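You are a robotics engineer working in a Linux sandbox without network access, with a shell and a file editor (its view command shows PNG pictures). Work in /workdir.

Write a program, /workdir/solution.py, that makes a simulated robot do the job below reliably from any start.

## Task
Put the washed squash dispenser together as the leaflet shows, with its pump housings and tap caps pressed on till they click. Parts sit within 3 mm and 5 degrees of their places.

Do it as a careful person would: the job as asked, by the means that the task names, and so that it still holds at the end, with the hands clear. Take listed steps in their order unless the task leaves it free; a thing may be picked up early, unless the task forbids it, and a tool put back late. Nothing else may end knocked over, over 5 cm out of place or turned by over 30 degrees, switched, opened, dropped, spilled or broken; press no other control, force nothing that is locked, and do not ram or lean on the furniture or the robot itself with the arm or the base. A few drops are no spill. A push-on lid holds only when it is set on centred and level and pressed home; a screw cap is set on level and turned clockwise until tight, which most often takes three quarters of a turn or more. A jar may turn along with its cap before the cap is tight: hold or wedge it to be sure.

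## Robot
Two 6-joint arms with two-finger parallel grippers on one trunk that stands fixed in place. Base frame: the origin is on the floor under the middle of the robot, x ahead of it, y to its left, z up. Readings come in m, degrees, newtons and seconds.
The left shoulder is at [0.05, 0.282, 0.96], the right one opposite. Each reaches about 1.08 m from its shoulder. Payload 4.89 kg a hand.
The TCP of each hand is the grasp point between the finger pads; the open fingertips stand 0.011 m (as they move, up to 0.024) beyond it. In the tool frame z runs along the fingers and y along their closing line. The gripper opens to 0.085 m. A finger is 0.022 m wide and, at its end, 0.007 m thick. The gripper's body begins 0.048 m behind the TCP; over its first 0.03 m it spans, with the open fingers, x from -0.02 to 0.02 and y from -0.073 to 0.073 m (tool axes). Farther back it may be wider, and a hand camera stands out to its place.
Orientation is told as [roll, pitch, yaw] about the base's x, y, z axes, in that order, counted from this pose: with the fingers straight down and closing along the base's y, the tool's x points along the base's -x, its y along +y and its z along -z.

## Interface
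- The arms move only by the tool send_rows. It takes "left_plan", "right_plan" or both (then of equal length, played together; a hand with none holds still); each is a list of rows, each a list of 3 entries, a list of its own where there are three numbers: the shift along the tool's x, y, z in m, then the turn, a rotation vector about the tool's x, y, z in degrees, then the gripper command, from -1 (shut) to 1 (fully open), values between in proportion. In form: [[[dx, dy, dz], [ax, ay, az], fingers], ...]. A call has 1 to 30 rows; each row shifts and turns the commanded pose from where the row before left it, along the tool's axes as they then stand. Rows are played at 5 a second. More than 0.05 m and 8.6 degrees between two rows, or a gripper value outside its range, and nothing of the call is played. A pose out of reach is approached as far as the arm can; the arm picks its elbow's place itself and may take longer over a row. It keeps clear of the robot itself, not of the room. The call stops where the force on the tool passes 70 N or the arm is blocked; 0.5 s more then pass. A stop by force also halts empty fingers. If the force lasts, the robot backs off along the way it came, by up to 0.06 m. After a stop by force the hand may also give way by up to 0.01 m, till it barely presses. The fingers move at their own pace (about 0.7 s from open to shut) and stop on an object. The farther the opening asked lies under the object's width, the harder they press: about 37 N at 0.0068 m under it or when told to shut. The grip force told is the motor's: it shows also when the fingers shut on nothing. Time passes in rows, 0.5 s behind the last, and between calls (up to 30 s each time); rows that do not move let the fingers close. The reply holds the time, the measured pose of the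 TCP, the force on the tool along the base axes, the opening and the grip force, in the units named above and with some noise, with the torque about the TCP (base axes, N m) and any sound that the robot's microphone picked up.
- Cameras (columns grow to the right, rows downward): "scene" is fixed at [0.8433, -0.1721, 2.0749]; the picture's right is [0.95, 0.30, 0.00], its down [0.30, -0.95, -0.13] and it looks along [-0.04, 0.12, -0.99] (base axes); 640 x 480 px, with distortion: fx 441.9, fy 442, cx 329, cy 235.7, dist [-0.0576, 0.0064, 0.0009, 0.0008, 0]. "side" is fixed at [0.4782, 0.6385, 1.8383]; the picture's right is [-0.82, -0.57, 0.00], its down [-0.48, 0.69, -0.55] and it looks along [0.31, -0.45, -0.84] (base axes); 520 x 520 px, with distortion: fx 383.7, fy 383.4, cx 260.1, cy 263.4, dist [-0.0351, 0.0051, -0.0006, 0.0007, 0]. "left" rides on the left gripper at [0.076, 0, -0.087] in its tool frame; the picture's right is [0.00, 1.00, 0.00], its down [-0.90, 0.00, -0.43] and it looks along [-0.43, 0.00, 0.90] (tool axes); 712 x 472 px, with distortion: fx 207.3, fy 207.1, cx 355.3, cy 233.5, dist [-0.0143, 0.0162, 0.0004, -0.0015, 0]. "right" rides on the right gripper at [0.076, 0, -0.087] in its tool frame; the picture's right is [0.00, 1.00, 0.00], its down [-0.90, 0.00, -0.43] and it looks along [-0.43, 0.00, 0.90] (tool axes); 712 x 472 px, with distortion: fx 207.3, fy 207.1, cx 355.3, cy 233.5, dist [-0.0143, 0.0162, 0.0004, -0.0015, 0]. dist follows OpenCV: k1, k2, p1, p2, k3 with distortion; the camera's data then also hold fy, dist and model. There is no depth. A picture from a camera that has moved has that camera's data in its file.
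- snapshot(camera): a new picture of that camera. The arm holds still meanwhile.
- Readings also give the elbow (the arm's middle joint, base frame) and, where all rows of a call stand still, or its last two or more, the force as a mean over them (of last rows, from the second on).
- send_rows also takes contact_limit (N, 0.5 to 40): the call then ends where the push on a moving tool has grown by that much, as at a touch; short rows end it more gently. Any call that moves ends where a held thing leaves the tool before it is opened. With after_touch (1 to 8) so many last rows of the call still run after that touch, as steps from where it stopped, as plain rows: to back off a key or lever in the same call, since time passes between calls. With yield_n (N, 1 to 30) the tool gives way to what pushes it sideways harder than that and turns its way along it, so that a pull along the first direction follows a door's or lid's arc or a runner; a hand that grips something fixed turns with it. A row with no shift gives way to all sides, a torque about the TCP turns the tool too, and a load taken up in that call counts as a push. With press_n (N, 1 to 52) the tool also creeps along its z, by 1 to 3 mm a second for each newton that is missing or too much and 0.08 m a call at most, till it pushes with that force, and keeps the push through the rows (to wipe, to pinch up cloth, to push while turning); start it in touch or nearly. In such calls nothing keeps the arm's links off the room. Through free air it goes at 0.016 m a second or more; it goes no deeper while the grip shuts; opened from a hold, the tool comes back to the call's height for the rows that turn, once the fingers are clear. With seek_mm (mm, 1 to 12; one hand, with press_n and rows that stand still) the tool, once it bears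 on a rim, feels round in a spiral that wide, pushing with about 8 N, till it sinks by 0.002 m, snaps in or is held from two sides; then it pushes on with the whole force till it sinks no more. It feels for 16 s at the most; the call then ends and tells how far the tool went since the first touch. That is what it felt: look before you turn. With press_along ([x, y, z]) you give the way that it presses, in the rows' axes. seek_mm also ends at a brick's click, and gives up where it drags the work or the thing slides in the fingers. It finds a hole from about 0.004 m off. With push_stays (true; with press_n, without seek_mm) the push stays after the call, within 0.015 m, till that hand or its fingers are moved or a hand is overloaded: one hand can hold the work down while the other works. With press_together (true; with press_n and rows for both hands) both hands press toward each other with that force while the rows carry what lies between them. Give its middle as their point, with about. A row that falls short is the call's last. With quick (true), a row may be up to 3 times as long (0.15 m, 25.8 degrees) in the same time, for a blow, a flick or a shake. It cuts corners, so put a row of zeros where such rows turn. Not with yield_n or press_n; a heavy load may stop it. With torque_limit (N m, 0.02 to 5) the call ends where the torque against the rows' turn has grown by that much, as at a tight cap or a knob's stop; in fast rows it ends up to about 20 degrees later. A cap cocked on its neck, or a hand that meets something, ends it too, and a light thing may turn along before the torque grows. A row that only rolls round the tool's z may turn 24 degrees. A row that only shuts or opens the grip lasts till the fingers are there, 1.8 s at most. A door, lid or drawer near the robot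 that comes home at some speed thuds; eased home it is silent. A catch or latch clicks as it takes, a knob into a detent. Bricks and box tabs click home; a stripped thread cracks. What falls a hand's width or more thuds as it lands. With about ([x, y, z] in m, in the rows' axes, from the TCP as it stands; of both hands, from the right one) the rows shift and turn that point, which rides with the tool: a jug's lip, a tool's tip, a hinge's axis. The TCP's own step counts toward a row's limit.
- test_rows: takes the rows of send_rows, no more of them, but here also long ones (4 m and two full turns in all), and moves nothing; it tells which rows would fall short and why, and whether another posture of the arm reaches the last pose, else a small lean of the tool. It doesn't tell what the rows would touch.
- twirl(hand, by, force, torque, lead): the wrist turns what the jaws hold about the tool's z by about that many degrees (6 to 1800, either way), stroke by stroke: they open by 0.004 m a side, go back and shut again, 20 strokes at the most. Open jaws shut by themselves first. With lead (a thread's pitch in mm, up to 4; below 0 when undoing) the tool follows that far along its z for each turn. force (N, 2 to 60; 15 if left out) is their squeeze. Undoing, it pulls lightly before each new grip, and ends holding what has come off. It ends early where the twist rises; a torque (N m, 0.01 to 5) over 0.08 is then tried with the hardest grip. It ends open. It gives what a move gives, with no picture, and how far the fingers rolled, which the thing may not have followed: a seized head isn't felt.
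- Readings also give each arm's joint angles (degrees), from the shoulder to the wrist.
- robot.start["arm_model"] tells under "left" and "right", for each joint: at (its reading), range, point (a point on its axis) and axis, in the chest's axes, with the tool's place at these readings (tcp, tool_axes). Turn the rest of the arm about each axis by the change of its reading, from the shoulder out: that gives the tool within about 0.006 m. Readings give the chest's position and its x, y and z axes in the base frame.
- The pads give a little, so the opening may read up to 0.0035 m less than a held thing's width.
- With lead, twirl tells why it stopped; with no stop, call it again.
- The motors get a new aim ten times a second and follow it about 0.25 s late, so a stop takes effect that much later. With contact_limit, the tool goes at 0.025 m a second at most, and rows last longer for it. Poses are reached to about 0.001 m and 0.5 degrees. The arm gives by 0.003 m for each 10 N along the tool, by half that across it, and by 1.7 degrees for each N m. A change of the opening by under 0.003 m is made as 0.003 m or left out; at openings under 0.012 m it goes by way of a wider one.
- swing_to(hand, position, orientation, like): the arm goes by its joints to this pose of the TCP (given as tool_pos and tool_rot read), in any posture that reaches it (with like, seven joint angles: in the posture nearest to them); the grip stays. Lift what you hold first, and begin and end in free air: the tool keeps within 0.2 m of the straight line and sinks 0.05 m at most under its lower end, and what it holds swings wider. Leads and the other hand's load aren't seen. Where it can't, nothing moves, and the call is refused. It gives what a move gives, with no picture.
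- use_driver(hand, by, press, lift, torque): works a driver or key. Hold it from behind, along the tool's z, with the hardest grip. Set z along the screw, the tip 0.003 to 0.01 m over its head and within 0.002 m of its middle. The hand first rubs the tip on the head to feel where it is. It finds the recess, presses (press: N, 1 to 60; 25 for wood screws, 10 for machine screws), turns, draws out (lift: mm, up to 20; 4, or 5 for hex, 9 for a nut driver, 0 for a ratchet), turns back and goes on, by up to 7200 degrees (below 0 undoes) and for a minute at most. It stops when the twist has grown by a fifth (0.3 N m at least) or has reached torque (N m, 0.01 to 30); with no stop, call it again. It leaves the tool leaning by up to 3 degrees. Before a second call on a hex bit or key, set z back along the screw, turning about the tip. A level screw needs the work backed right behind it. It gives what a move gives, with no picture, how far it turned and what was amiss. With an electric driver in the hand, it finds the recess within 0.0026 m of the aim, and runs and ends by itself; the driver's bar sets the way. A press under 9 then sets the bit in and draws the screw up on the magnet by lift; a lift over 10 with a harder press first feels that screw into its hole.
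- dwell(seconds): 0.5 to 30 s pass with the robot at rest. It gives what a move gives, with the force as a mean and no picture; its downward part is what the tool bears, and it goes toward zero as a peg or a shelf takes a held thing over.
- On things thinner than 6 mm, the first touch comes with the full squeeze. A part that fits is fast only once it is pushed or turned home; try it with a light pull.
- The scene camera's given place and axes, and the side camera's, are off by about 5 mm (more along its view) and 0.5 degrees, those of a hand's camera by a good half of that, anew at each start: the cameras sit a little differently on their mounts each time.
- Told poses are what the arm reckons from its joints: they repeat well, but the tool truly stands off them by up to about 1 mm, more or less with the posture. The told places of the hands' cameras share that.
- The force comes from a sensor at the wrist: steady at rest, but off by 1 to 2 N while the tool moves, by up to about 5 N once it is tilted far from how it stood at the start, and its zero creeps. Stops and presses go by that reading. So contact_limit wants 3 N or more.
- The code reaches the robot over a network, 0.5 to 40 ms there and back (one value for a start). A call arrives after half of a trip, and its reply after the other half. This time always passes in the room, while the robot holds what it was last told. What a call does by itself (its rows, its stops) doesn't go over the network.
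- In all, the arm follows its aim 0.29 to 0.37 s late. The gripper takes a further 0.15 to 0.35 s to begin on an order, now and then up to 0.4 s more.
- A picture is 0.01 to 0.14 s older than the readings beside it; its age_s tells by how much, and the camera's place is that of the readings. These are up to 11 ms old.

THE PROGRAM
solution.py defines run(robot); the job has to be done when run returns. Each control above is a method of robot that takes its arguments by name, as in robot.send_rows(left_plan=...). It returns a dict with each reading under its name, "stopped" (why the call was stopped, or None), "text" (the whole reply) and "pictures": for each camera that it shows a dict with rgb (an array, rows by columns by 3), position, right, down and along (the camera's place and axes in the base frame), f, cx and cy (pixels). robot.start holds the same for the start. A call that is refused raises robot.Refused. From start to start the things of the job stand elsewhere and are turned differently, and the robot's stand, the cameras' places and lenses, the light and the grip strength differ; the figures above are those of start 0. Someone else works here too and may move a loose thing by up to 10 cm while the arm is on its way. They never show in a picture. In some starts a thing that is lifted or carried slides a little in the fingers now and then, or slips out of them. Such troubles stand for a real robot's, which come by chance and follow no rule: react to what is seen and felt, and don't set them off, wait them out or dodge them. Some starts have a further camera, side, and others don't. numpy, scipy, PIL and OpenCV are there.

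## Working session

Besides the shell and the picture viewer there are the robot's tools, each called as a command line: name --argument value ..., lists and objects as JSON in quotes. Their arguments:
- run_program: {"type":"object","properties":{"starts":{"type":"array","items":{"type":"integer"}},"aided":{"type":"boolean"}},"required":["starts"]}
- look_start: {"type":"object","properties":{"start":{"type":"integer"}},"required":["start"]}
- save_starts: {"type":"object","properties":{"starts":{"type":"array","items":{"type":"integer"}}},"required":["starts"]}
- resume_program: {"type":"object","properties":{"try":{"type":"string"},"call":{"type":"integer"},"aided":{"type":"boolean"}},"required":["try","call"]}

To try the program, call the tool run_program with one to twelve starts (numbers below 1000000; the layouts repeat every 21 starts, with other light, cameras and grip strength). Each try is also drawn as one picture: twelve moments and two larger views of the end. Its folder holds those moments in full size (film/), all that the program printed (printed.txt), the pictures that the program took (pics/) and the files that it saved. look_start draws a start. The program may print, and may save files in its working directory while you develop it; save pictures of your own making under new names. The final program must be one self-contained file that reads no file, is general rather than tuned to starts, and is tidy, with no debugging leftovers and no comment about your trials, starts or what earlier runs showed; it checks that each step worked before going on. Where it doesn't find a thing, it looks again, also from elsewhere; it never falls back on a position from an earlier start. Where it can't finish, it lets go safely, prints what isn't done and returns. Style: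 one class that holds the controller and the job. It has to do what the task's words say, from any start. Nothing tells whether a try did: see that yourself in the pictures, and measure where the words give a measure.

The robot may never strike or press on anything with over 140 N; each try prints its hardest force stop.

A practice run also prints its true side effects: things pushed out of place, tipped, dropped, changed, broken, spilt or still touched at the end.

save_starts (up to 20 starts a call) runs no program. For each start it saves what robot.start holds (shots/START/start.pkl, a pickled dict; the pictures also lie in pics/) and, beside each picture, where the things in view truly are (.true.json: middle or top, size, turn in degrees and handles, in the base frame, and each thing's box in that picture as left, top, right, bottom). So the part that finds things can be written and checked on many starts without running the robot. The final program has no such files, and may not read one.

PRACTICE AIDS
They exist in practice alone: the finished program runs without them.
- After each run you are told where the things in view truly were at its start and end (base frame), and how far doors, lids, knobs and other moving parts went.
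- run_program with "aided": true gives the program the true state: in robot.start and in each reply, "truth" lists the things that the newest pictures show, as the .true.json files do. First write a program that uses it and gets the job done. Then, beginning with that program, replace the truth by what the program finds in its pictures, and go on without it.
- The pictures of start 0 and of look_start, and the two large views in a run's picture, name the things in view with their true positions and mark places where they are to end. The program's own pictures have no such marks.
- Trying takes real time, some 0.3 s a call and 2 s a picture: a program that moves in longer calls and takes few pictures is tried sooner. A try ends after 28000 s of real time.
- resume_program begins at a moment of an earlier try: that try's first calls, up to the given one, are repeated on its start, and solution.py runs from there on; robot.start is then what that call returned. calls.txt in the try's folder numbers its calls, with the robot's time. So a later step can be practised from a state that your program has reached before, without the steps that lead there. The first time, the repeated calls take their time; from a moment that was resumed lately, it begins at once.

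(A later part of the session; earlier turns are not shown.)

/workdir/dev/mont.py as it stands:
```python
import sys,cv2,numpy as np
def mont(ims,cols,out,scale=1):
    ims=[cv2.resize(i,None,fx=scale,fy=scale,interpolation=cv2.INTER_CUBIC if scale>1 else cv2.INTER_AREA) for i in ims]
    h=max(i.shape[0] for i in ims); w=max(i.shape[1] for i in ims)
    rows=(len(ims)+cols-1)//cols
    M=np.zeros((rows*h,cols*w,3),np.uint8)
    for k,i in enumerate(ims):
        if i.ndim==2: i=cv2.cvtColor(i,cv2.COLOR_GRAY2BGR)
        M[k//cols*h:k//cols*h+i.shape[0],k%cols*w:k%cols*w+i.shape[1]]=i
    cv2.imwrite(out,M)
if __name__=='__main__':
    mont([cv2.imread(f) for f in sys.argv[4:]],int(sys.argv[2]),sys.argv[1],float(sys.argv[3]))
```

```bash
cd /workdir && cat src/a_geometry.py src/c_parts.py
```

```text
"""Puts the squash dispenser together in the leaflet's order.

Each part is found with the hand cameras, gripped with the fingers leaning, measured in the hand,
lowered on to its seat by touch and checked there before the next one is fetched.
"""
from contextlib import suppress
from itertools import product
from types import SimpleNamespace as Record

import cv2
import numpy as np
from scipy.sparse import coo_matrix
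from scipy.sparse.csgraph import dijkstra
from scipy.spatial import cKDTree
from scipy.spatial.transform import Rotation

MM = 0.001
UP = np.array([0.0, 0.0, 1.0])
TABLE = 0.74
SIDE = {"left": 1, "right": -1}

# ---------------------------------------------------------------- poses


def frame(position=(0, 0, 0), rotation=None):
    pose = np.eye(4)
    pose[:3, 3] = position
    if rotation is not None:
        pose[:3, :3] = rotation
    return pose


def turn(axes, degrees):
    return Rotation.from_euler(axes, degrees, degrees=True).as_matrix()


def spin(vector):
    return Rotation.from_rotvec(vector, degrees=True).as_matrix()


def spin_of(rotation):
    return Rotation.from_matrix(rotation).as_rotvec(degrees=True)


def upright(position=(0, 0, 0), yaw=0.0):
    return frame(position, turn("z", yaw))


def shifted(poses, shift):
    poses = poses.copy()
    poses[..., :3, 3] += shift
    return poses


def inverse(pose):
    return frame(-pose[:3, :3].T @ pose[:3, 3], pose[:3, :3].T)


def apply(poses, points):
    return np.asarray(points) @ np.swapaxes(poses[..., :3, :3], -1, -2) + (
        poses[..., None, :3, 3] if poses.ndim > 2 else poses[:3, 3])


def yaw_of(pose):
    return np.degrees(np.arctan2(pose[1, 0], pose[0, 0]))


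def tilt_of(poses):
    return np.degrees(np.arccos(np.clip(poses[..., 2, 2], -1, 1)))


def lies(pose):
    """Whether a part at this pose is on its side."""
    return tilt_of(pose) > 45


def apart(first, second):
    return np.linalg.norm(first[..., :3, 3] - second[..., :3, 3], axis=-1)


def angle_between(first, second):
    trace = (first[..., :3, :3] * second[..., :3, :3]).sum((-1, -2))
    return np.degrees(np.arccos(np.clip((trace - 1) / 2, -1, 1)))


# ---------------------------------------------------------------- arm and hand
# A posture is: pan (degrees), how far the forearm's end is out and up from the shoulder (m),
# and the wrist's pitch, swing and roll (degrees).

FINGERS_DOWN = np.diag([-1.0, 1.0, -1.0])
UPPER_ARM, FOREARM, WRIST_ASIDE, WRIST_AHEAD, HAND = 0.425, 0.392, 0.134, 0.1, 0.242
STRETCH = UPPER_ARM + FOREARM
OPEN = 0.085
CAMERA_MOUNT = frame([0.0764, 0, -0.0868], turn("y", -25.57) @ turn("z", 90))


def leaning(heading, lean):
    """Tool axes with the camera towards the heading, the fingers leaning that way and closing level."""
    return turn("yz", [-lean, heading]) @ FINGERS_DOWN @ turn("z", 180)


def shoulder(hand):
    return np.array([0.06, 0.42 * SIDE[hand], 0.96])


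def posture_for(hand, poses):
    x, y, z = (poses[..., :3, i] for i in range(3))
    wrist = poses[..., :3, 3] - HAND * z - shoulder(hand)
    radius = np.maximum(np.hypot(wrist[..., 0], wrist[..., 1]), WRIST_ASIDE)
    pan = np.arctan2(wrist[..., 1], wrist[..., 0]) + SIDE[hand] * np.arcsin(WRIST_ASIDE / radius)
    ahead = np.stack([np.cos(pan), np.sin(pan), 0 * pan], -1)
    left = np.cross(UP, ahead)
    axis = np.cross(z, left)
    axis /= np.linalg.norm(axis, axis=-1, keepdims=True) + 1e-9
    wrist = wrist - WRIST_AHEAD * axis
    pitch = np.arctan2(axis[..., 2], (axis * ahead).sum(-1))
    swing = np.arcsin(np.clip((z * left).sum(-1), -1, 1))
    roll = np.arctan2((axis * y).sum(-1), -(axis * x).sum(-1))
    return np.stack([np.degrees(pan), (wrist * ahead).sum(-1), wrist[..., 2], *np.degrees([pitch, swing, roll])], -1)


def arm_at(hand, postures):
    """Tool poses for postures, and the corners of the arm from the elbow to the wrist."""
    pan, out, up, pitch, swing, roll = np.moveaxis(postures[..., None], -2, 0)
    pan, pitch, swing, roll = np.radians([pan, pitch, swing, roll])
    ahead = np.concatenate([np.cos(pan), np.sin(pan), 0 * pan], -1)
    left = np.cross(UP, ahead)
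    span = np.hypot(out, up)
    lift = np.arctan2(out, up) - np.arccos(np.clip((span**2 + UPPER_ARM**2 - FOREARM**2) / (2 * span * UPPER_ARM), -1, 1))
    elbow = shoulder(hand) + UPPER_ARM * (ahead * np.sin(lift) + UP * np.cos(lift))
    first = shoulder(hand) + out * ahead + up * UP
    second = first - SIDE[hand] * WRIST_ASIDE * left
    axis = ahead * np.cos(pitch) + UP * np.sin(pitch)
    third = second + WRIST_AHEAD * axis
    z = (ahead * np.sin(pitch) - UP * np.cos(pitch)) * np.cos(swing) + left * np.sin(swing)
    x = -axis * np.cos(roll) - np.cross(z, axis) * np.sin(roll)
    poses = np.zeros(z.shape[:-1] + (4, 4))
    poses[..., :3, :] = np.stack([x, np.cross(z, x), z, third + HAND * z], -1)
    poses[..., 3, 3] = 1
    return poses, np.stack([elbow, first, second, third], -2)


def strain(postures, spare=1.0):
    """The cost of postures that come near the arm's limits; endless where less than the spare is left."""
    pan, out, up, pitch, swing, roll = np.moveaxis(postures, -1, 0)
    room = np.stack([(STRETCH - 0.002 - np.hypot(out, up)) / 0.008, (out - 0.12) / 0.02, (70 - np.abs(pan)) / 3,
                     (65 - np.abs(pitch - 20)) / 3, (66 - np.abs(swing)) / 3, (169 - np.abs(roll)) / 3], -1)
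    return np.where(room.min(-1) < spare, np.inf, (np.clip(1 - room / 6, 0, 1) ** 2).sum(-1))


def raised(posture, height):
    """The posture with the wrist that much higher, drawn in as far as the arm's length asks."""
    pan, out, up, *wrist = posture
    up = min(up + height, 0.9 * STRETCH)
    return np.array([pan, min(out, np.sqrt((STRETCH - 0.01) ** 2 - up**2)), up, *wrist])


def routes(start, end):
    """Postures to pass from start to end: arched more and more, then also drawn in or with the pan on its own."""
    arches = sorted(product((0, 0.05, 0.1, 0.16, 0.23, 0.3), repeat=2), key=sum)
    ends = [(raised(start, first), raised(end, last)) for first, last in arches]
    yield from ends
    for scale, (a, b) in product(([1, 0.75, 1, 1, 1, 1], [1, 0.5, 1, 1, 1, 1]), ends):
        yield a, a * scale, b * scale, b
    for a, b in ends:
        yield a, np.r_[a[0], b[1:]], b
        yield a, np.r_[b[0], a[1:]], b


def through(hand, postures, step):
    """Postures a row apart on the straight legs between these ones."""
    path = []
    for start, end in zip(postures, postures[1:]):
        poses = arm_at(hand, np.linspace(start, end, 21))[0]
        rows = 20 * max(apart(poses[1:], poses[:-1]).max() / step, angle_between(poses[1:], poses[:-1]).max() / 8)
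        path.extend(np.linspace(start, end, int(rows) + 2)[1:])


def swivel(hand, start, end):
    """How the tool turns between two poses, the way round that the wrist allows: by how many degrees about
    the vertical, and by which rotation vector of its own."""
    pan, *_, roll = posture_for(hand, end) - posture_for(hand, start)
    yaw = np.degrees(np.arctan2(end[1, 1], end[0, 1]) - np.arctan2(start[1, 1], start[0, 1]))
    yaw += 360 * round((pan - roll - yaw) / 360)
    return yaw, spin_of(start[:3, :3].T @ turn("z", -yaw) @ end[:3, :3])


def cheapest_chain(pairs, weights, count):
    """The nodes on the cheapest way from the first of so many to the second; none where they aren't joined."""
    usable = np.isfinite(weights)
    graph = coo_matrix((weights[usable], tuple(pairs[usable].T)), (count, count))
    before = dijkstra(graph, directed=False, indices=1, return_predecessors=True)[1]
    chain = [0]
    while chain[-1] > 1 or len(chain) == 1:
        chain.append(before[chain[-1]])
    return chain if chain[-1] == 1 else []


def fingertip(gap):
    """How far the fingertips stand beyond the TCP at this opening."""
    return np.sqrt(0.0575**2 - (gap / 2 - 0.0055) ** 2) - 0.033


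def pinch(point, heading, lean, gap):
    """The tool's pose with the point under the pads and the lowest finger corner level with it."""
    axes = leaning(heading, lean)
    edge = axes @ [-0.009 * np.clip(lean / 45, -1, 1), 0, fingertip(gap)]
    corner = axes @ [-0.011 * np.sign(lean), 0, fingertip(gap)]
    return frame(np.array(point) - [edge[0], edge[1], corner[2]], axes)


def hand_blocks(gap):
    """Convex pieces that cover the gripper as its own camera sees it (tool axes)."""
    y, tip = gap / 2 / MM, fingertip(gap) / MM
    outlines = [(12, [(y, tip), (y + 8, tip), (y + 8, tip - 38), (y, tip - 38)]),
                (8, [(y + 6, tip - 6), (y + 14, tip - 12), (y + 15, tip - 38), (y + 28, tip - 46), (y + 6, tip - 50)]),
                (19, [(y + 1, tip - 42), (y + 13, tip - 38), (y + 16, tip - 46), (20, -80), (5, -75)]),
                (14, [(y + 18, tip - 46), (y + 31, tip - 45), (max(y + 30, 60), -75), (y + 18, -75)]),
                (20, [(0, -48), (24, -48), (30, -75), (0, -75)])]
    return [np.array([(x, side * b, c) for x in (-half, half) for b, c in points]) * MM
            for half, points in outlines for side in (-1, 1)]


def finger_balls(gap):
    """Balls (x, y, z, radius in tool axes) that fill the two fingers."""
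    y, tip = gap / 2 / MM, fingertip(gap) / MM
    balls = [(x, y + 4, tip - back, 4) for x in (-7.5, 7.5) for back in (3.5, 14, 25, 36)]
    balls += [(0, y + 6, tip - 15, 8), (0, y + 8, tip - 30, 9)]
    return np.array([(x, side * b, c, r) for x, b, c, r in balls for side in (-1, 1)]) * MM


def body_balls(gap):
    """Balls that fill the rest of the hand: knuckles, palm, camera and shaft."""
    y, tip = gap / 2 / MM, fingertip(gap) / MM
    pairs = [(x, b, c, r) for x in (-8, 8) for b, c, r in
             ((y + 10, tip - 48, 11), (y + 24, tip - 51, 9), (max(y + 20, 48), -72, 12), (32, -74, 14), (12, -62, 14))]
    pairs += [(x, 10, c, 13) for x in (-49, -36) for c in (-90, -108)] + [(0, 12, -105, 34)]
    middle = [(81, 0, -97, 22), (55, 0, -112, 16), (0, 0, -135, 41), (0, 0, -170, 44), (0, 0, -205, 52)]
    return np.array([(x, side * b, c, r) for x, b, c, r in pairs for side in (-1, 1)] + middle) * MM


# ---------------------------------------------------------------- solids (mm, in the part's frame)


def box(colour, half_x, half_y, low, high, at=(0, 0), radius=0, wall=np.inf):
    return Record(colour=colour, centre=np.array([*at, (low + high) / 2]) * MM, radius=radius * MM, wall=wall * MM,
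                  half=np.array([half_x, half_y, (high - low) / 2]) * MM)


def rod(colour, radius, low, high, at=(0, 0), wall=np.inf):
    return box(colour, 0, 0, low, high, at, radius, wall)


def distance(solid, points):
    """Signed distance from points to a solid."""
    x, y, z = np.moveaxis(np.abs(points - solid.centre) - solid.half, -1, 0)
    flat = np.hypot(np.maximum(x, 0), np.maximum(y, 0)) + np.minimum(np.maximum(x, y), 0) - solid.radius
    flat = np.maximum(flat, -flat - solid.wall)
    return np.hypot(np.maximum(flat, 0), np.maximum(z, 0)) + np.minimum(np.maximum(flat, z), 0)


def skin(solid, spacing=0.03):
    """Points that are spread over a solid, its corners included."""
    x, y, z = (np.linspace(-half, half, int(np.ceil(2 * half / spacing)) + 1) for half in solid.half)
    if solid.radius:
        angles = np.linspace(0, 2 * np.pi, 12, endpoint=False)
        return solid.centre + [(solid.radius * np.cos(a), solid.radius * np.sin(a), c) for a in angles for c in z]
    return solid.centre + list(product(x, y, z))


# ---------------------------------------------------------------- the parts
# The base's frame lies on the table between the hubs with x to the back; a bowl's lies in its hole.

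ROUND = 0
LEANS = {40: 0.0, 32: 0.2, 48: 0.3, 24: 0.6, 55: 0.8, 14: 1.2, -15: 1.4, -24: 1.0, -32: 1.0, -40: 1.2}


def pinches(rest, point, heading, width, extra=0.0, room=16):
    """The grasps, in the part's frame, for a pinch at this point of a part that rests like this.
    extra: what they cost beyond their lean. room: how much wider than the part the fingers come."""
    point, width = np.array(point) * MM, width * MM
    return [Record(width=width, opening=min(OPEN, width + room * MM), cost=cost + extra, pivot=inverse(rest) @ upright(point, heading),
                   tool=inverse(rest) @ pinch(point, heading, lean, width)) for lean, cost in LEANS.items()]


def askew_cost(grasp, degrees):
    """The wider a part is, the less readily it turns between the fingers; and they need room to come askew."""
    return np.inf if degrees * MM > 1.15 * (grasp.opening - grasp.width) else degrees / 12 * (0.5 + (grasp.width / 0.02) ** 2)


def stance(rest, edges, grips, period, askew=(0,)):
    """A way in which a part rests on the table. grips: point, heading and width of each pinch. period: the turn after
    which it looks the same. askew: by how much the fingers may be turned on it, as it turns between them."""
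    grasps = [grasp for grip in grips for grasp in pinches(rest, *grip)]
    yaws = list(product(range(0, 360, period or 10), askew))
    return Record(rest=rest, edges=edges, grasps=grasps, period=period,
                  turns=np.array([inverse(rest) @ upright(yaw=yaw + more) @ rest for yaw, more in yaws]),
                  turn_costs=np.array([[askew_cost(grasp, abs(more)) for _, more in yaws] for grasp in grasps]))


def fallen(height, radius, edges, grips, period=360):
    """How a round part lies on its side: along x, with its middle over the origin."""
    grips = [(point, heading + back, width, 4 * point[0] / height) for point, heading, width in grips for back in (0, 180)]
    return stance(frame(np.array([-height / 2, 0, radius]) * MM, turn("y", 90)), edges, grips, period, (0, -18, 18))


def kind(name, solids, edges=None, period=ROUND, grips=(), parent="base", seats=(), rim=0, askew=(0,), **more):
    """A sort of part and how it is fitted; lengths are given in mm.

    period, grips, askew: its stance when it stands. fallen: its stance on its side. foot: its height over the table.
    seats: its places in the parent's frame. rim: how far over the seat it first meets it when off centre.
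    play: its room to the sides there. above: how high over the seat it arrives. aside: how far it is held
    aside to see the seat. guide: the parent's edges that show the seat. force: the hardest push that it gets.
    slant: the sideways share of that push. probe: the push that tells a tight fit from the rim.
    clicks: it is home when it snaps. shoulders: the gap and height at which two fingertips can push it down.
    sink: how far they push it beyond the place where it is let go. plain: its outline shows wherever it is held."""
    more = {"play": 0.5, "above": 35, "aside": 30, "guide": None, "force": 6, "slant": 0.0, "probe": 3, "clicks": False,
            "shoulders": None, "sink": 0, "foot": 0, "fallen": None, "held_edges": edges, "seated_edges": edges,
            "heavy": False, "plain": False, **more}
    more.update({key: more[key] * MM for key in ("play", "above", "aside", "sink", "foot")})
    points, standing = np.vstack([skin(solid) for solid in solids]), stance(frame(), edges, grips, period, askew)
    return Record(name=name, solids=solids, edges=edges, period=period, parent=parent, standing=standing, grasps=standing.grasps,
                  seats=[frame(np.array(seat) * MM) for seat in seats], rim=rim * MM, turns=standing.turns[::len(askew)],
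                  skin=points, size=np.hypot(*points[:, :2].T).max(), **more)


def on_hubs(z):
    return [(0, y, z) for y in HUBS]


BASE = kind("base", [box("", 76, 130, 0, 139, (-21, 0)), box("dark", 113, 130, 0, 19, (-58, 0))]
            + [rod("pale", 22, 135, 165, (0, y)) for y in HUBS], base_edges, 360)
RACK = kind("rack", [box("blue", 20, 50, 0, 3)] + [rod("", 10, 0, 20, (0, y)) for y in (25, -25)], period=180)
PAN = kind("drip pan", [box("dark", 28, 105, 0, 22)], pan_edges, 180,
           [((0, y, 11), 0, 3) for y in (103.5, -103.5)], seats=[(-132, 0, 12)], rim=7, play=0.9, force=5)
GRID = kind("drip grid", [box("pale", 23.5, 100.5, 0, 17), box("", 11, 7, 17, 31)], grid_edges, 180,
            [((0, 0, 20), 0, 14)], seats=[(-132, 0, 16)], rim=18, play=0.9, above=45, plain=True)
SEAL = kind("bowl seal", [rod("red", 29, 0, 10, wall=6)], seal_edges,
            grips=[((0, y, 5), 0, 6) for y in (25.5, -25.5)], seats=on_hubs(160), rim=5,
            seated_edges=seated_seal_edges, force=7, probe=7, shoulders=(47, 10), sink=25)
BUSH = kind("pump bush", [rod("pale", 6, 0, 14)], bush_edges, grips=[((0, 0, 4), 0, 12)],
            seats=on_hubs(165), rim=15, held_edges=shaded_bush_edges, seated_edges=seated_bush_edges, force=30, probe=12,
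            fallen=fallen(14, 6, drums((6, 0, 14, "white")),
                          [((3, 0, 1.5), 0, 12), ((5, 0, 1.5), 0, 12), ((0, 0, 2), 90, 14)], 180))
IMPELLER = kind("impeller", [rod("dark", 18, 0, 12)], impeller_edges, grips=[((0, 0, 3), 0, 36)],
                seats=on_hubs(165), rim=14, force=35, probe=17, shoulders=(18, 7))
HOUSING = kind("pump housing", [rod("blue", 25.7, 0, 28), rod("", 10.3, 28, 41)], housing_edges,
               grips=[((0, 0, 8), 0, 51.5)], seats=on_hubs(160), rim=5, above=40, force=55, probe=20,
               clicks=True, shoulders=(25, 28), fallen=fallen(41, 25.7, drums((25.3, 0, 28, "blue")), [((0, 0, 19), 0, 51.5)]))
TUBE = kind("spray tube", [rod("pale", 6, 0, 64)], tube_edges, grips=[((0, 0, 25), 0, 12)], parent="pump housing",
            seats=[(0, 0, 26.5)], rim=14, play=0.4, guide=housing_edges, foot=5, force=30, probe=12,
            fallen=fallen(64, 6, drums((6, 0, 64, "white")), [((x, 0, 2), 0, 12) for x in (4, 15, 26)], 180))
BOWL = kind("dispenser bowl", [box("", 70, 57, 0, 135, BOWL_MIDDLE), rod("", 12.4, 0, 44, TAP), box("", 14, 7, 0, 18, (-104, 0))],
            bowl_edges, 360,
            [((-21, y, 115), heading, 3) for y in (55.5, -55.5) for heading in (0, 180)]
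            + [((x, 0, 115), heading, 3) for x in (47.5, -89.5) for heading in (90, -90)],
            seats=on_hubs(135), rim=10, play=0.8, above=128, heavy=True, plain=True)
PISTON = kind("tap piston", [rod("red", 7, 0, 22), rod("pale", 6, 22, 45)], piston_edges, grips=[((0, 0, 36), 0, 12)],
              parent="dispenser bowl", seats=[(*TAP, 12)], rim=32, above=50, guide=tap_edges,
              fallen=fallen(45, 6.8, drums((6.8, 0, 22, "red"), (6, 22, 45, "white")), [((13, 0, 2.5), 0, 12)]))
CAP = kind("tap cap", [rod("dark", 17, 0, 24.5), rod("red", 10, 24.5, 31)], cap_edges, grips=[((0, 0, 5), 0, 34)],
           parent="dispenser bowl", seats=[(*TAP, 38)], rim=6, guide=filled_tap_edges, force=50, slant=0.8, clicks=True,
           fallen=fallen(31, 17, cap_edges, [((3, 0, 11), 0, 34)]))
LID = kind("bowl lid", [box("dark", 72, 59, 0, 10), box("", 30, 7, 10, 29)], lid_edges, 180,
           [((0, 0, 15), 90, 60), ((0, 0, 15), 0, 14), *(((x, 0, 15), 0, 14, 1.5, 60) for x in (-15, 0, 15))],
           parent="dispenser bowl", seats=[(*BOWL_MIDDLE, 127.3)], askew=(0, -20, 20, -38, 38),
           rim=7.7, play=0.7, aside=90, guide=rim_edges, force=10, plain=True)

LEAFLET_ORDER = (PAN, GRID, SEAL, SEAL, BUSH, BUSH, IMPELLER, IMPELLER, HOUSING, HOUSING, TUBE, TUBE,
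                 BOWL, BOWL, PISTON, PISTON, CAP, CAP, LID, LID)
SEARCH_ORDER = (BOWL, LID, PAN, GRID, HOUSING, TUBE, RACK, SEAL, CAP, IMPELLER, PISTON, BUSH)

# What the arms keep out of: in the base's frame the leaflet, the table, the wall, its shelf and the pins ...
LEAFLET = kind("leaflet", [box("", 200, 320, 0, 110, (380, 440)), box("", 170, 320, 0, 320, (410, 440))])
ROOM = ([box("", 450, 700, -300, 0, (120, 0)), box("", 1500, 100, -700, 2000, (0, -950)), box("", 400, 200, -700, 480, (-975, -785))]
        + [rod("", 3, 165, 180, (0, y)) for y in HUBS] + LEAFLET.solids)
# ... and in the robot's frame its trunk and the arm that rests.
TRUNK = box("", 160, 160, 0, 1700)
RESTING_ARM = {hand: box("", 330, 140, 950, 1500, (180, -350 * SIDE[hand])) for hand in SIDE}
```

```bash
cd /workdir && cat src/b_outlines.py src/d_cameras.py src/e_finder.py
```

```text
# ---------------------------------------------------------------- outlines (mm, in the part's frame)
# An edge is (points, tangents, outward directions, channel); eye is the camera's place.

HUBS = (63, -63)
TAP = (-128, 0)
BOWL_MIDDLE = (-21, 0)


def ring(radius, z, colour, inward=False, at=(0, 0), keep=None):
    angle = np.linspace(0, 2 * np.pi, int(np.clip(2.5 * radius, 20, 64)), endpoint=False)
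    out = np.c_[np.cos(angle), np.sin(angle), 0 * angle]
    points = np.array([*at, z]) + radius * out
    chosen = np.ones(len(out), bool) if keep is None else keep(points, -out if inward else out)
    return points[chosen], np.cross(UP, out)[chosen], (-out if inward else out)[chosen], colour


def stroke(a, b, out, colour, count=16):
    a, b = np.array(a, float), np.array(b, float)
    along = np.linspace(0.08, 0.92, count)[:, None]
    return (a + (b - a) * along, np.tile((b - a) / np.linalg.norm(b - a), (count, 1)),
            np.tile(np.array(out, float), (count, 1)), colour)


def facing(eye, wanted=True):
    return lambda points, out: (((eye - points) * out).sum(1) > 0) == wanted


def flanks(eye, radius, low, high, colour, at=(0, 0)):
    """The two straight sides of a cylinder's silhouette."""
    away = eye[:2] - at
    if np.linalg.norm(away) * (high - low) < 4 * np.linalg.norm(eye - [*at, high]) or np.linalg.norm(away) < 1.5 * radius:
        return []
    edges = []
    for side in (-1, 1):
        angle = np.arctan2(away[1], away[0]) + side * np.arccos(radius / np.linalg.norm(away))
        out = np.array([np.cos(angle), np.sin(angle), 0])
        foot = np.array([*at, 0]) + radius * out
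        edges.append(stroke(foot + low * UP, foot + high * UP, out, colour, 6))
    return edges


def drum(eye, radius, low, high, colour):
    return [ring(radius, high, colour, keep=facing(eye, eye[2] < high)),
            ring(radius, low, colour, keep=facing(eye, eye[2] > low))] + flanks(eye, radius, low, high, colour)


def slab(eye, half_x, half_y, low, high, colour, centre=0.0):
    edges = []
    for out, along in (((1, 0), (0, 1)), ((-1, 0), (0, 1)), ((0, 1), (1, 0)), ((0, -1), (1, 0))):
        middle = np.array(out) * (half_x, half_y) + (centre, 0)
        reach = np.array(along) * (half_x, half_y)
        z = low if (eye[:2] - middle) @ out > 0 else high
        edges.append(stroke([*(middle - reach), z], [*(middle + reach), z], [*out, 0], colour,
                            int(8 + reach.sum() / 4)))
    return edges


def offset(edges, eye, shift):
    return [(points + shift, *rest) for points, *rest in edges(eye - shift)]


def drums(*sections):
    return lambda eye: [edge for section in sections for edge in drum(eye, *section)]


def seal_edges(eye):
    return drum(eye, 29, 0.5, 9.3, "red") + [ring(23.1, 9, "red", True, keep=facing(eye, False)),
                                             ring(23.1, 0.5, "red", True, keep=facing(eye))]


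def seated_seal_edges(eye):
    edges = []
    for points, tangents, outs, colour in drum(eye, 29.2, 0.5, 9.3, "red"):
        at_hub_top = points + (eye - points) * (30 - points[:, 2:]) / (eye[2] - points[:, 2:])
        clear = np.hypot(*at_hub_top[:, :2].T) > 24
        edges.append((points[clear], tangents[clear], outs[clear], colour))
    return edges


def bush_edges(eye):
    return [ring(5.95, 14, "white"), ring(3.2, 14, "white", True)]


def shaded_bush_edges(eye):
    return [ring(6, 14, "any"), ring(3.6, 0, "any", True)]


def seated_bush_edges(eye):
    return [ring(5.95, 14, "any"), ring(3.8, 14, "white", True)]


def impeller_edges(eye):
    return drum(eye, 17.9, 0, 6.5, "dark")


def housing_edges(eye):
    return drum(eye, 25.3, 0.3, 27.3, "blue") + [ring(6.3, 40, "blue", True)]


def tube_edges(eye):
    return [ring(6, 64, "white"), ring(3.8, 64, "white", True)] + flanks(eye, 6, 20, 60, "white")


def piston_edges(eye):
    return ([ring(5.9, 44, "white", keep=facing(eye, False)), ring(6.8, 0.5, "red", keep=facing(eye))]
            + flanks(eye, 6, 24, 44, "white") + flanks(eye, 6.8, 0, 22, "red"))


def cap_edges(eye):
    return drum(eye, 16.8, 0, 24, "dark") + drum(eye, 9.7, 24, 30, "red")


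def pan_edges(eye):
    return slab(eye, 28, 105, 0.5, 21.7, "dark")


def grid_edges(eye):
    return slab(eye, 23.5, 100.5, 0, 17, "steel")


def lid_edges(eye):
    return slab(eye, 71.7, 58.7, 7.7, 10, "dark")


def tap_edges(eye):
    return [ring(12.3, 44, "white", at=TAP), ring(7.5, 44, "white", True, at=TAP)]


def filled_tap_edges(eye):
    return [ring(12.3, 44, "white", at=TAP)] + flanks(eye, 12.3, 24, 44, "white", TAP)


def rim_edges(eye):
    return slab(eye, 70.2, 56.7, 134.7, 134.7, "white", BOWL_MIDDLE[0])


def bowl_edges(eye):
    return [ring(35, 9.7, "light", keep=facing(eye, False)), ring(29.6, 9.7, "light", True)] + tap_edges(eye) + rim_edges(eye)


def base_edges(eye, housings=()):
    """housings: the sides (y) of the hubs that a housing hides."""
    edges = []
    for y in HUBS:
        edges += offset(housing_edges, eye, [0, y, 159.5]) if y in housings else [ring(21.8, 163, "light", at=(0, y))]
    if eye[0] < 50:
        edges.append(stroke([55.4, -115, 133.5], [55.4, 115, 133.5], [1, 0, 0], "dark", 30))
    z = 0 if eye[0] < -171 else 10
    if eye[0] < -80:
        edges.append(stroke([-171.4, -128, z], [-171.4, 128, z], [-1, 0, 0], "dark", 30))
    for side in (-1, 1):
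        if side * eye[1] < 120:
            edges.append(stroke([-85, side * 129, 139], [45, side * 129, 139], [0, side, 0], "dark", 20))
        if eye[0] < -100:
            z = 0 if side * eye[1] > 130 else 10
            edges.append(stroke([-171, side * 130.4, z], [-105, side * 130.4, z], [0, side, 0], "dark", 10))
    return edges


# Straight edges of one open finger and the palm: two ends, the outward direction and the number of samples.
GRIPPER_LINES = [
    ((12.09, -71.54, -59.43), (12.11, -73.58, -43.15), (0.7, -0.7, -0.1), 16),
    ((-11.56, -59.94, -55.39), (-11.58, -61.69, -41.83), (-0.5, 0.8, 0.1), 12),
    ((17.04, -39.35, -54.9), (16.9, -30.83, -64.94), (0.2, -0.7, -0.6), 12),
    ((16.66, -30.55, -46.85), (16.7, -21.04, -57.95), (0.0, 0.8, 0.7), 12),
    ((-9.12, -41.9, 3.91), (-9.94, -42.29, -25.84), (-0.4, 0.9, 0.0), 12),
    ((7.1, -42.06, 10.6), (-6.6, -42.23, 10.95), (0.0, 0.9, 0.4), 6),
    ((11.85, -47.55, 7.58), (10.74, -42.38, 8.99), (0.8, 0.0, 0.6), 5),
    ((7.38, -55.86, -10.14), (7.2, -56.02, -21.95), (0.6, -0.8, 0.0), 6),
    ((7.48, -66.29, -32.35), (6.66, -61.72, -29.75), (0.7, -0.2, 0.7), 6),
    ((10.01, -14.39, -47.32), (9.82, -8.0, -47.19), (0.5, 0.0, 0.9), 6),
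    ((9.91, -6.28, -47.7), (9.72, -1.28, -48.94), (0.4, 0.2, 0.9), 5),
]


def gripper_edges(eye):
    return [stroke(*(np.array(line[:3]) * [1, side, 1]), "dark", line[3]) for line in GRIPPER_LINES for side in (-1, 1)]


# ---------------------------------------------------------------- cameras

# Each channel is a mix of red, green and blue in which a part stands out from what lies round it.
CHANNELS = {"dark": (-0.5, -0.5, 0), "light": (0.33, 0.33, 0.33), "any": (0.33, 0.33, 0.33),
            "white": (0, 0, 1), "red": (1, -1.3, 0), "blue": (-0.55, 0, 1), "steel": (-1.1, 0, 1.6)}


def make_view(picture, pose):
    rgb = np.asarray(picture["rgb"])
    return Record(rgb=rgb, pose=pose, focal=np.array([picture["f"], picture.get("fy", picture["f"])]),
                  centre=np.array([picture["cx"], picture["cy"]]), dist=np.array(picture.get("dist", [0.0] * 5)),
                  free=np.ones(rgb.shape[:2], np.uint8), channels={})


def project(view, points):
    local = (points - view.pose[:3, 3]) @ view.pose[:3, :3]
    depth = np.maximum(local[..., 2], 1e-3)
    x, y = local[..., 0] / depth, local[..., 1] / depth
    r2 = np.minimum(x * x + y * y, 5.0)
    k1, k2, p1, p2, k3 = view.dist
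    gain = 1 + r2 * (k1 + r2 * (k2 + r2 * k3))
    bent = np.stack([x * gain + 2 * p1 * x * y + p2 * (r2 + 2 * x * x),
                     y * gain + p1 * (r2 + 2 * y * y) + 2 * p2 * x * y], -1)
    return np.clip(bent * view.focal + view.centre, -5000, 5000)


def sample(image, pixels, mode=cv2.INTER_LINEAR):
    grid = pixels.astype(np.float32).reshape(-1, pixels.shape[-2], 2)
    values = cv2.remap(image, grid, None, mode, borderMode=cv2.BORDER_CONSTANT, borderValue=0)
    return values.reshape(pixels.shape[:-1] + image.shape[2:])


def cover(view, points, margin=3):
    """Mark the convex hull of these points as hiding what lies behind it."""
    hull = cv2.convexHull(project(view, points).astype(np.int32))
    cv2.fillConvexPoly(view.free, hull, 0)
    cv2.polylines(view.free, [hull], True, 0, 2 * margin + 1)


def channel(view, name):
    if name not in view.channels:
        mix = view.rgb.astype(np.float32) @ np.array(CHANNELS[name], np.float32)
        view.channels[name] = cv2.GaussianBlur(mix, (0, 0), 0.6)
    return view.channels[name]


def match_edges(view, edges, pose, reach):
    """For each visible outline point the nearest strong edge along its normal in the picture."""
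    steps = np.arange(-reach - 1, reach + 1.01, 0.25)
    found = []
    for points, tangents, outs, colour in edges(apply(inverse(pose), view.pose[:3, 3]) / MM):
        if not len(points):
            continue
        world = apply(pose, points * MM)
        pixels = project(view, world)
        seen = sample(view.free, pixels, cv2.INTER_NEAREST) > 0
        if not seen.any():
            continue
        world, pixels = world[seen], pixels[seen]
        along = project(view, world + 1e-4 * tangents[seen] @ pose[:3, :3].T) - pixels
        along /= np.linalg.norm(along, axis=1, keepdims=True) + 1e-12
        normal = along[:, ::-1] * [-1, 1]
        outward = project(view, world + 1e-4 * outs[seen] @ pose[:3, :3].T) - pixels
        normal *= np.where((normal * outward).sum(1) < 0, -1, 1)[:, None]
        line = pixels[:, None] + steps[:, None] * normal[:, None]
        profile = sum(sample(channel(view, colour), line + k * along[:, None], cv2.INTER_CUBIC) for k in (-1, 0, 1)) / 3
        drop = profile[:, :-4] - profile[:, 4:]
        if colour == "any":
            drop = np.abs(drop)
        before, here, after = drop[:, :-2], drop[:, 1:-1], drop[:, 2:]
        merit = here * ((here >= before) & (here > after)) * np.exp(-0.5 * (steps[3:-3] / reach) ** 2)
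        best = np.arange(len(merit)), merit.argmax(1)
        offset = steps[3:-3][best[1]] + 0.125 * (before - after)[best] / np.minimum((before - 2 * here + after)[best], -1e-6)
        strength = np.where(merit[best] > 0, here[best], 0)
        found.append(np.c_[points[seen] * MM, pixels + np.clip(offset, -reach - 1, reach + 1)[:, None] * normal, normal, strength])
    return np.vstack(found) if found else np.zeros((0, 8))


def fit(edges, views, guess, spread, reaches=(5, 3, 2, 1.5), pivot=frame()):
    """Move a part from the guess till its outline lies on the edges in the views.

    spread: how far the guess may be off along (mm) and about (degrees) the axes of the pivot, a frame
    on the part. reaches: how far edges are sought in each round (pixels)."""
    def moved(x):
        return guess @ pivot @ frame(x[:3] * MM, spin(x[3:])) @ inverse(pivot)

    def misses(x):
        pose = moved(x)
        return np.concatenate([((project(view, apply(pose, m[:, :3])) - m[:, 3:5]) * m[:, 5:7]).sum(1)
                               for view, m in zip(views, matches)])

    x, stiffness = np.zeros(6), 1 / np.maximum(spread, 1e-3) ** 2
    for reach in reaches:
        matches = [match_edges(view, edges, moved(x), reach) for view in views]
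        if sum(map(len, matches)) < 8:
            return Record(pose=guess, score=0.0, count=0)
        strength = np.concatenate([m[:, 7] for m in matches])
        trust = np.clip((strength - 2) / 10, 0, 1)
        miss = misses(x)
        slope = np.stack([(misses(x + 1e-3 * step) - miss) / 1e-3 for step in np.eye(6)], 1)
        change = np.zeros(6)
        for width in np.geomspace(reach, max(0.35, reach / 6), 6):
            weight = trust / (1 + ((miss + slope @ change) / width) ** 2) / max(1.0, reach / 2) ** 2
            normal = slope.T @ (slope * weight[:, None]) + np.diag(stiffness)
            change = -np.linalg.solve(normal, slope.T @ (weight * miss) + stiffness * x)
        x = x + change
    good = (np.abs(misses(x)) < 0.8) & (strength > 4)
    return Record(pose=moved(x), score=good.mean(), count=int(good.sum()))


def camera_mount(picture):
    """Where a hand's camera truly sits, from how it sees the open fingers."""
    seen = fit(gripper_edges, [make_view(picture, CAMERA_MOUNT)], np.eye(4), [3, 3, 3, 0.3, 0.3, 0.3], (20, 14, 8, 4, 2, 1.5))
    return inverse(seen.pose) @ CAMERA_MOUNT


# ---------------------------------------------------------------- finding parts on the table

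COLOURS = ("red", "blue", "dark", "pale")


def plane(area, cell, z=0.0, border=0):
    """A grid of points at the height z over an area and so many cells beyond it."""
    counts = [int(half / cell) + border for half in area.half]
    x, y = np.meshgrid(*(cell * np.arange(-count, count + 1) for count in counts), indexing="ij")
    return apply(area.pose, np.stack([x, y, np.full_like(x, z)], -1).reshape(-1, 3)).reshape(*x.shape, 3)


def tell_colours(view, table):
    """Note for each pixel how far it is red, blue, dark or pale beside the wood of the table."""
    levels = np.log(cv2.GaussianBlur(view.rgb.astype(np.float32), (0, 0), 0.6) + 12)
    pixels = project(view, plane(table, 0.01))
    wood = sample(levels, pixels)[sample(view.free, pixels, cv2.INTER_NEAREST) > 0]
    wood = wood if len(wood) > 20 else levels.reshape(-1, 3)
    warmth = wood[:, 0] - wood[:, 2]
    r, g, b = np.moveaxis(levels - np.median(wood[warmth >= np.median(warmth)], 0), -1, 0)
    red = np.clip((r - g - 0.1) / 0.35, 0, 1)
    blue = np.clip((b - r - 0.55) / 0.4, 0, 1)
    grey = np.clip((b - r - 0.1) / 0.17, 0, 1) * (1 - blue)
    dim, black = (np.clip((-(r + g + b) / 3 - start) / 0.35, 0, 1) for start in (0.15, 0.5))
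    dark = np.maximum(dim * grey, black * (1 - red) * (1 - blue))
    view.colours = np.stack([red, blue, dark, grey * (1 - black)], -1).astype(np.float32)


def colours_at(views, points):
    """For a grid of points: how far the views agree on each colour, and how far one of them rules it out."""
    total, weights, absent = 0, 1e-6, 0
    for view in views:
        pixels = project(view, points)
        seen, colours = sample(view.free, pixels, cv2.INTER_NEAREST)[..., None], sample(view.colours, pixels)
        weight = seen / ((points - view.pose[:3, 3]) ** 2).sum(-1, keepdims=True)
        total, weights = total + weight * colours, weights + weight
        absent = np.maximum(absent, seen * (1 - colours))
    return Record(present=np.float32(total / weights), absent=np.float32(np.where(weights > 1e-3, absent, 0.6)))


def candidates(sort, views, area, count, rest):
    """Likely poses in the area, with their scores: there each of the part's solids is filled with
    its colour, and that colour ends round it. rest: how the part lies on the table."""
    corners = apply(rest, sort.skin)
    size = np.hypot(corners[:, 0], corners[:, 1]).max()
    cell = 0.002 if size < 0.04 else 0.004
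    period = 360 if lies(rest) else sort.period
    yaws = np.arange(0, max(period, 1), np.degrees(2.5 * cell / size))
    heights = corners[:, 2].min() + np.ptp(corners[:, 2]) * np.array([0.1, 0.54, 0.9])
    border = int(size / cell) + 6
    layers = [colours_at(views, plane(area, cell, z, border)) for z in heights]
    near = np.stack([plane(Record(pose=np.eye(4), half=(0, 0)), cell, z, border) for z in heights])

    def share(images, masks):
        return sum(cv2.filter2D(image, -1, mask / masks.sum())[border:-border, border:-border]
                   for image, mask in zip(images, masks) if mask.any())

    def match(solid, points):
        colour, depth = COLOURS.index(solid.colour), distance(solid, points) / cell
        inside = np.clip(0.5 - depth, 0, 1)
        round_it = (np.abs(depth - 2.8) < 1.3) * (inside.max((1, 2), keepdims=True) > 0.5)
        hiding = {other.colour for other in sort.solids if other.colour and other.centre[2] >= solid.centre[2]}
        shown = {name: share([layer.present[..., COLOURS.index(name)] for layer in layers], inside) for name in hiding}
        in_sight = np.maximum(1 + shown[solid.colour] - sum(shown.values()), 0.25)
        return shown[solid.colour] / in_sight * share([layer.absent[..., colour] for layer in layers], 1.0 * round_it) ** 2

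    places = plane(area, cell)
    for sector in np.array_split(yaws, max(1, period // 60)):
        scores = [np.min([match(solid, apply(inverse(upright(yaw=yaw) @ rest), near))
                          for solid in sort.solids if solid.colour], 0) for yaw in sector]
        best, which = np.max(scores, 0), np.argmax(scores, 0)
        for _ in range(count):
            at = np.unravel_index(best.argmax(), best.shape)
            yield Record(score=best[at], pose=upright(places[at], yaw_of(area.pose) + sector[which[at]]) @ rest)
            best[np.linalg.norm(places - places[at], axis=-1) < max(size, 0.015)] = -1


def ring_votes(views, points, cell, inner, outer):
    """For a grid of points: how well the views show a pale ring with these radii round each."""
    spokes = plane(Record(pose=frame(), half=(outer, outer)), cell, border=2)[..., :2]
    radii = np.linalg.norm(spokes, axis=-1, keepdims=True) + 1e-9
    rise, fall = (np.exp(-((radii - radius) / cell) ** 2) for radius in (inner, outer))
    template = spokes / radii * (rise / rise.sum() - fall / fall.sum())
    votes, weights = 0, 3
    for view in views:
        pixels = project(view, points)
        weight = cv2.erode(sample(view.free, pixels, cv2.INTER_NEAREST), None) / ((points - view.pose[:3, 3]) ** 2).sum(-1)
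        slopes = np.array(np.gradient(sample(channel(view, "white"), pixels)))
        votes, weights = votes + weight * slopes / np.sqrt((slopes**2).sum(0) + 9), weights + weight
    return np.float32(sum(cv2.filter2D(votes[axis] / weights, -1, template[..., axis]) for axis in (0, 1)))


def bowl_candidates(views, area, count, cell=0.002, border=70):
    """Likely poses of the clear bowls, by the collar round their hole and the mouth of their tap."""
    collars = ring_votes(views, plane(area, cell, 0.0097), cell, 0.0296, 0.035)
    taps = ring_votes(views, plane(area, cell, 0.044, border), cell, 0.0075, 0.0123)
    places, yaws = plane(area, cell), np.radians(np.arange(360))
    for _ in range(count):
        at = np.unravel_index(collars.argmax(), collars.shape)
        circle = np.add(at, border) + TAP[0] * MM / cell * np.c_[np.cos(yaws), np.sin(yaws)]
        tap = sample(taps, circle[:, ::-1])
        yield Record(score=collars[at] * tap.max() / 2, pose=upright(places[at], yaw_of(area.pose) + tap.argmax()))
        collars[np.linalg.norm(places - places[at], axis=-1) < 0.06] = -1


def fit_loose(sort, views, guess, slack, **options):
    """Fit a part that stands or lies on the table. slack: how far it may be from the guess (mm, degrees)."""
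    if not lies(guess):
        return fit(sort.edges, views, guess, [slack, slack, 0.5, 0.01, 0.01, slack if sort.period else 0.01], **options)
    underside = inverse(sort.fallen.rest)
    found = fit(sort.fallen.edges, views, guess, [slack, slack, 3, 0.01, 1, 4 * slack], pivot=underside, **options)
    found.pose = shifted(found.pose, max(0, TABLE - (found.pose @ underside)[2, 3]) * UP)
    return found


def find(sort, views, area, count=1, fallen_too=False):
    """The best poses of a sort of part in the area, by its colours and its outline together."""
    searches = [bowl_candidates(views, area, count + 2) if sort is BOWL else candidates(sort, views, area, count + 2, frame(sort.foot * UP))]
    if sort.fallen and fallen_too:
        searches.append(candidates(sort, views, area, count + 2, sort.fallen.rest))
    found = [each for search in searches for each in sorted(search, key=lambda each: -each.score)[:count + 8]]
    for each in found if sort.edges else ():
        outline = fit_loose(sort, views, each.pose, 4)
        each.pose, each.score = outline.pose, each.score * outline.score
    chosen = []
    for each in sorted(found, key=lambda each: -each.score):
        if not any(overlap(sort, each.pose, other.pose) for other in chosen):
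            chosen.append(each)
    return chosen[:count]


def overlap(sort, first, second):
    body = sort.solids[0]
    axis = np.linspace(body.centre * [1, 1, 0], body.centre * [1, 1, 0] + sort.skin[:, 2].max() * UP, 7)
    gaps = apply(first, axis)[:, None, :2] - apply(second, axis)[:, :2]
    return np.linalg.norm(gaps, axis=-1).min() < 1.9 * (body.half[:2].min() + body.radius)
```

```bash
cd /workdir && cat dev/ed.py dev/resume.py && cat dev/off.py && ls runs | tail -3
```

```text
def sub(p,*pairs):
    s=open(p).read()
    for a,b in zip(pairs[::2],pairs[1::2]):
        assert s.count(a)==1,(p,s.count(a),a)
        s=s.replace(a,b)
    open(p,'w').write(s)
def between(p,a,b,new):
    s=open(p).read(); i=s.index(a); j=s.index(b,i) if b else len(s)
    open(p,'w').write(s[:i]+new+s[j:])
"""resume.py RUN LOOK [codefile]: builds solution.py that starts with the state logged at that look; prints the call to resume at."""
import sys,pickle,base64,subprocess,glob,os
run,i=sys.argv[1],int(sys.argv[2])
d=[p for p in glob.glob(f'/workdir/runs/{run}*') if os.path.basename(p)==run] or glob.glob(f'/workdir/runs/{run}*')
log=pickle.load(open(d[0]+'/log.pkl','rb')); k=log[i]
state=dict(mounts={**k.get('mounts',{}),**{e['hand']:e['mount'] for e in log}},hand=k['hand'],base=k['base'],parts=k['parts'],load=k['load'],call=k['call']-1)
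subprocess.run('/workdir/build.sh',check=True)
code=open(sys.argv[3]).read() if len(sys.argv)>3 else ''
open('/workdir/solution.py','a').write(f"\nimport base64\nSTATE = pickle.loads(base64.b64decode({base64.b64encode(pickle.dumps(state))!r}))\n"+code)
print(os.path.basename(d[0]),'call',k['call']-1,k['tag'],k['load'] and k['load'][0])
import sys,pickle,glob,time
sys.path.insert(0,'/workdir/dev')
import sol
from sol import *
from mont import mont
np.set_printoptions(precision=1,suppress=True,linewidth=200)
def load(run): return pickle.load(open((glob.glob(f"/workdir/runs/{run}/log.pkl") or glob.glob(f"/workdir/runs/{run}*/log.pkl"))[0],"rb"))
def view(k,mask=True):
    p=dict(k['pic']); p['rgb']=cv2.imdecode(p['rgb'],1)
    v=make_view(p,k['tool']@k['mount'])
    if mask:
        for b in hand_blocks(k['gap']): cover(v,apply(k['tool'],b),1)
    return v
def show(pose): return f"{pose[:3,3]/MM} {Rotation.from_matrix(pose[:3,:3]).as_euler('xyz',degrees=True)}"
def blank(base):
    j=Assembler.__new__(Assembler); j.base=Record(kind=BASE,pose=base.copy(),seat=None); j.parts=[]; j.load=None; j.surveys=0; j.hand='left'; j.grasps_failed=[]
    return j
def draw(v,edges,pose,s=3,box=None,gamma=0.7):
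    pts=[project(v,apply(pose,e[0]*MM)) for e in edges(apply(inverse(pose),v.pose[:3,3])/MM) if len(e[0])]
    P=np.vstack(pts)
    x0,y0=np.maximum(P.min(0)-15,0).astype(int); x1,y1=np.minimum(P.max(0)+15,v.rgb.shape[1::-1]).astype(int)
    if box: x0,y0,x1,y1=box
    im=cv2.resize(v.rgb[y0:y1,x0:x1,::-1],None,fx=s,fy=s,interpolation=cv2.INTER_CUBIC)
    im=(255*(im/255.)**gamma).astype(np.uint8)
    fr=sample(v.free,P,cv2.INTER_NEAREST)
    for p,f in zip(P,fr): cv2.circle(im,(int((p[0]-x0+.5)*s),int((p[1]-y0+.5)*s)),1,(0,255,0) if f else (255,0,255),-1)
    return im
def surveys(pattern):
    for d in sorted(glob.glob(f'/workdir/runs/{pattern}/log.pkl')):
        log=pickle.load(open(d,'rb')); group=[]
        for i,k in enumerate(log+[dict(tag='')]):
            if 'survey' in k['tag'] and len(group)<8: group.append(i)
            elif group:
                yield d.split('/')[-2],log,group; group=[i] if 'survey' in k['tag'] else []
KINDS={s.name:s for s in SEARCH_ORDER}
def logs(pattern):
    for d in sorted(glob.glob(f'/workdir/runs/{pattern}/log.pkl')): yield d.split('/')[-2],pickle.load(open(d,'rb'))
def sit_views(pattern):
    for run,log in logs(pattern):
        last=None
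        for i,k in enumerate(log):
            if k['load']: last=k
            if 'sits' in k['tag'] and i+1<len(log) and 'sits' in log[i+1]['tag'] and not k.get('done'):
                log[i+1]['done']=1; name=last['load'][0]; mid=(k['tool'][:3,3]+log[i+1]['tool'][:3,3])/2
                pose=min([p for n,p,s in k['parts'] if s and n==name],key=lambda p:np.hypot(*(p-last['tool']@last['load'][1])[:2,3]))
                t=[t for t in k['truth'] or [] if t['name']==name]
                t=min(t,key=lambda t:np.hypot(*(t['centre'][:2]-pose[:2,3]))) if t else None
                if t and np.hypot(*(t['centre'][:2]-pose[:2,3]))>0.06: t=None
                yield run,i,KINDS[name],pose,[view(k),view(log[i+1])],t
def sheet(ims,n,size=300):
    out=[]
    for im in ims:
        s=size/max(im.shape[:2]); im=cv2.resize(im,None,fx=s,fy=s,interpolation=cv2.INTER_AREA); c=np.zeros((size,size,3),np.uint8); c[:im.shape[0],:im.shape[1]]=im[:size,:size]; out.append(c)
    out+=[out[0]*0]*(-len(out)%n)
    cv2.imwrite('/tmp/m.png',np.vstack([np.hstack(out[i:i+n]) for i in range(0,len(out),n)]))
def hand_views(pattern):
    """run, index, kind, grasp, view, pose as gripped (first estimate), truth, number of the look since the grip"""
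    for run,log in logs(pattern):
        n=0
        for i,k in enumerate(log):
            if not k['load']: continue
            name,held=k['load']; sort=KINDS[name]
            if 'take' in k['tag'].split('/'): n,held0=0,held
            else: n+=1
            g=min(sort.grasps,key=lambda g:apart(g.tool,inverse(held0))+angle_between(g.tool,inverse(held0))/1000)
            pose=k['tool']@held0; mid=apply(pose,[-0.045*(sort is BOWL),0,0])
            t=[t for t in k['truth'] or [] if t['name']==name and np.linalg.norm(np.array(t['centre'])-mid)<0.08]
            yield run,i,sort,g,view(k),pose,(t[0] if t else None),n
def job_at(log,i):
    """an Assembler with the state logged at look i (no robot)"""
    k=log[i]; j=blank(k['base']); j.hand=k['hand']; j.base.seat=None; j.clicked=False; j.surveys=1
    j.parts=[Record(kind=KINDS[n],pose=p,seat=None) for n,p,s in k['parts']]
    for sort in dict.fromkeys(id(s) for s in LEAFLET_ORDER):
        for part,(_,_,seated) in zip(j.parts,k['parts']):
            if seated and id(part.kind)==sort: part.seat=min(j.free_seats(part.kind),key=lambda seat:apart(seat.parent.pose@seat.place,part.pose))
    j.reply={}
    for h in SIDE:
        tool=k['tool'] if h==j.hand else frame([0.42,0.3*SIDE[h],1.02],FINGERS_DOWN)
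        j.reply.update({h+'_tool_pos':tool[:3,3],h+'_tool_rot':Rotation.from_matrix(tool[:3,:3]@FINGERS_DOWN).as_euler('xyz',degrees=True),h+'_finger_gap':k['gap']})
    j.fingers=k['gap']; j.aim=k['tool']
    if k['load']:
        sort=KINDS[k['load'][0]]; held=k['load'][1]
        g=min(sort.grasps,key=lambda g:apart(g.tool,inverse(held))+angle_between(g.tool,inverse(held))/1000)
        j.load=Record(part=[p for p in j.parts if p.kind is sort and not p.seat][0],grasp=g,held=held); j.fingers=0
    return j
026_start4
026_start7
026_start9
```

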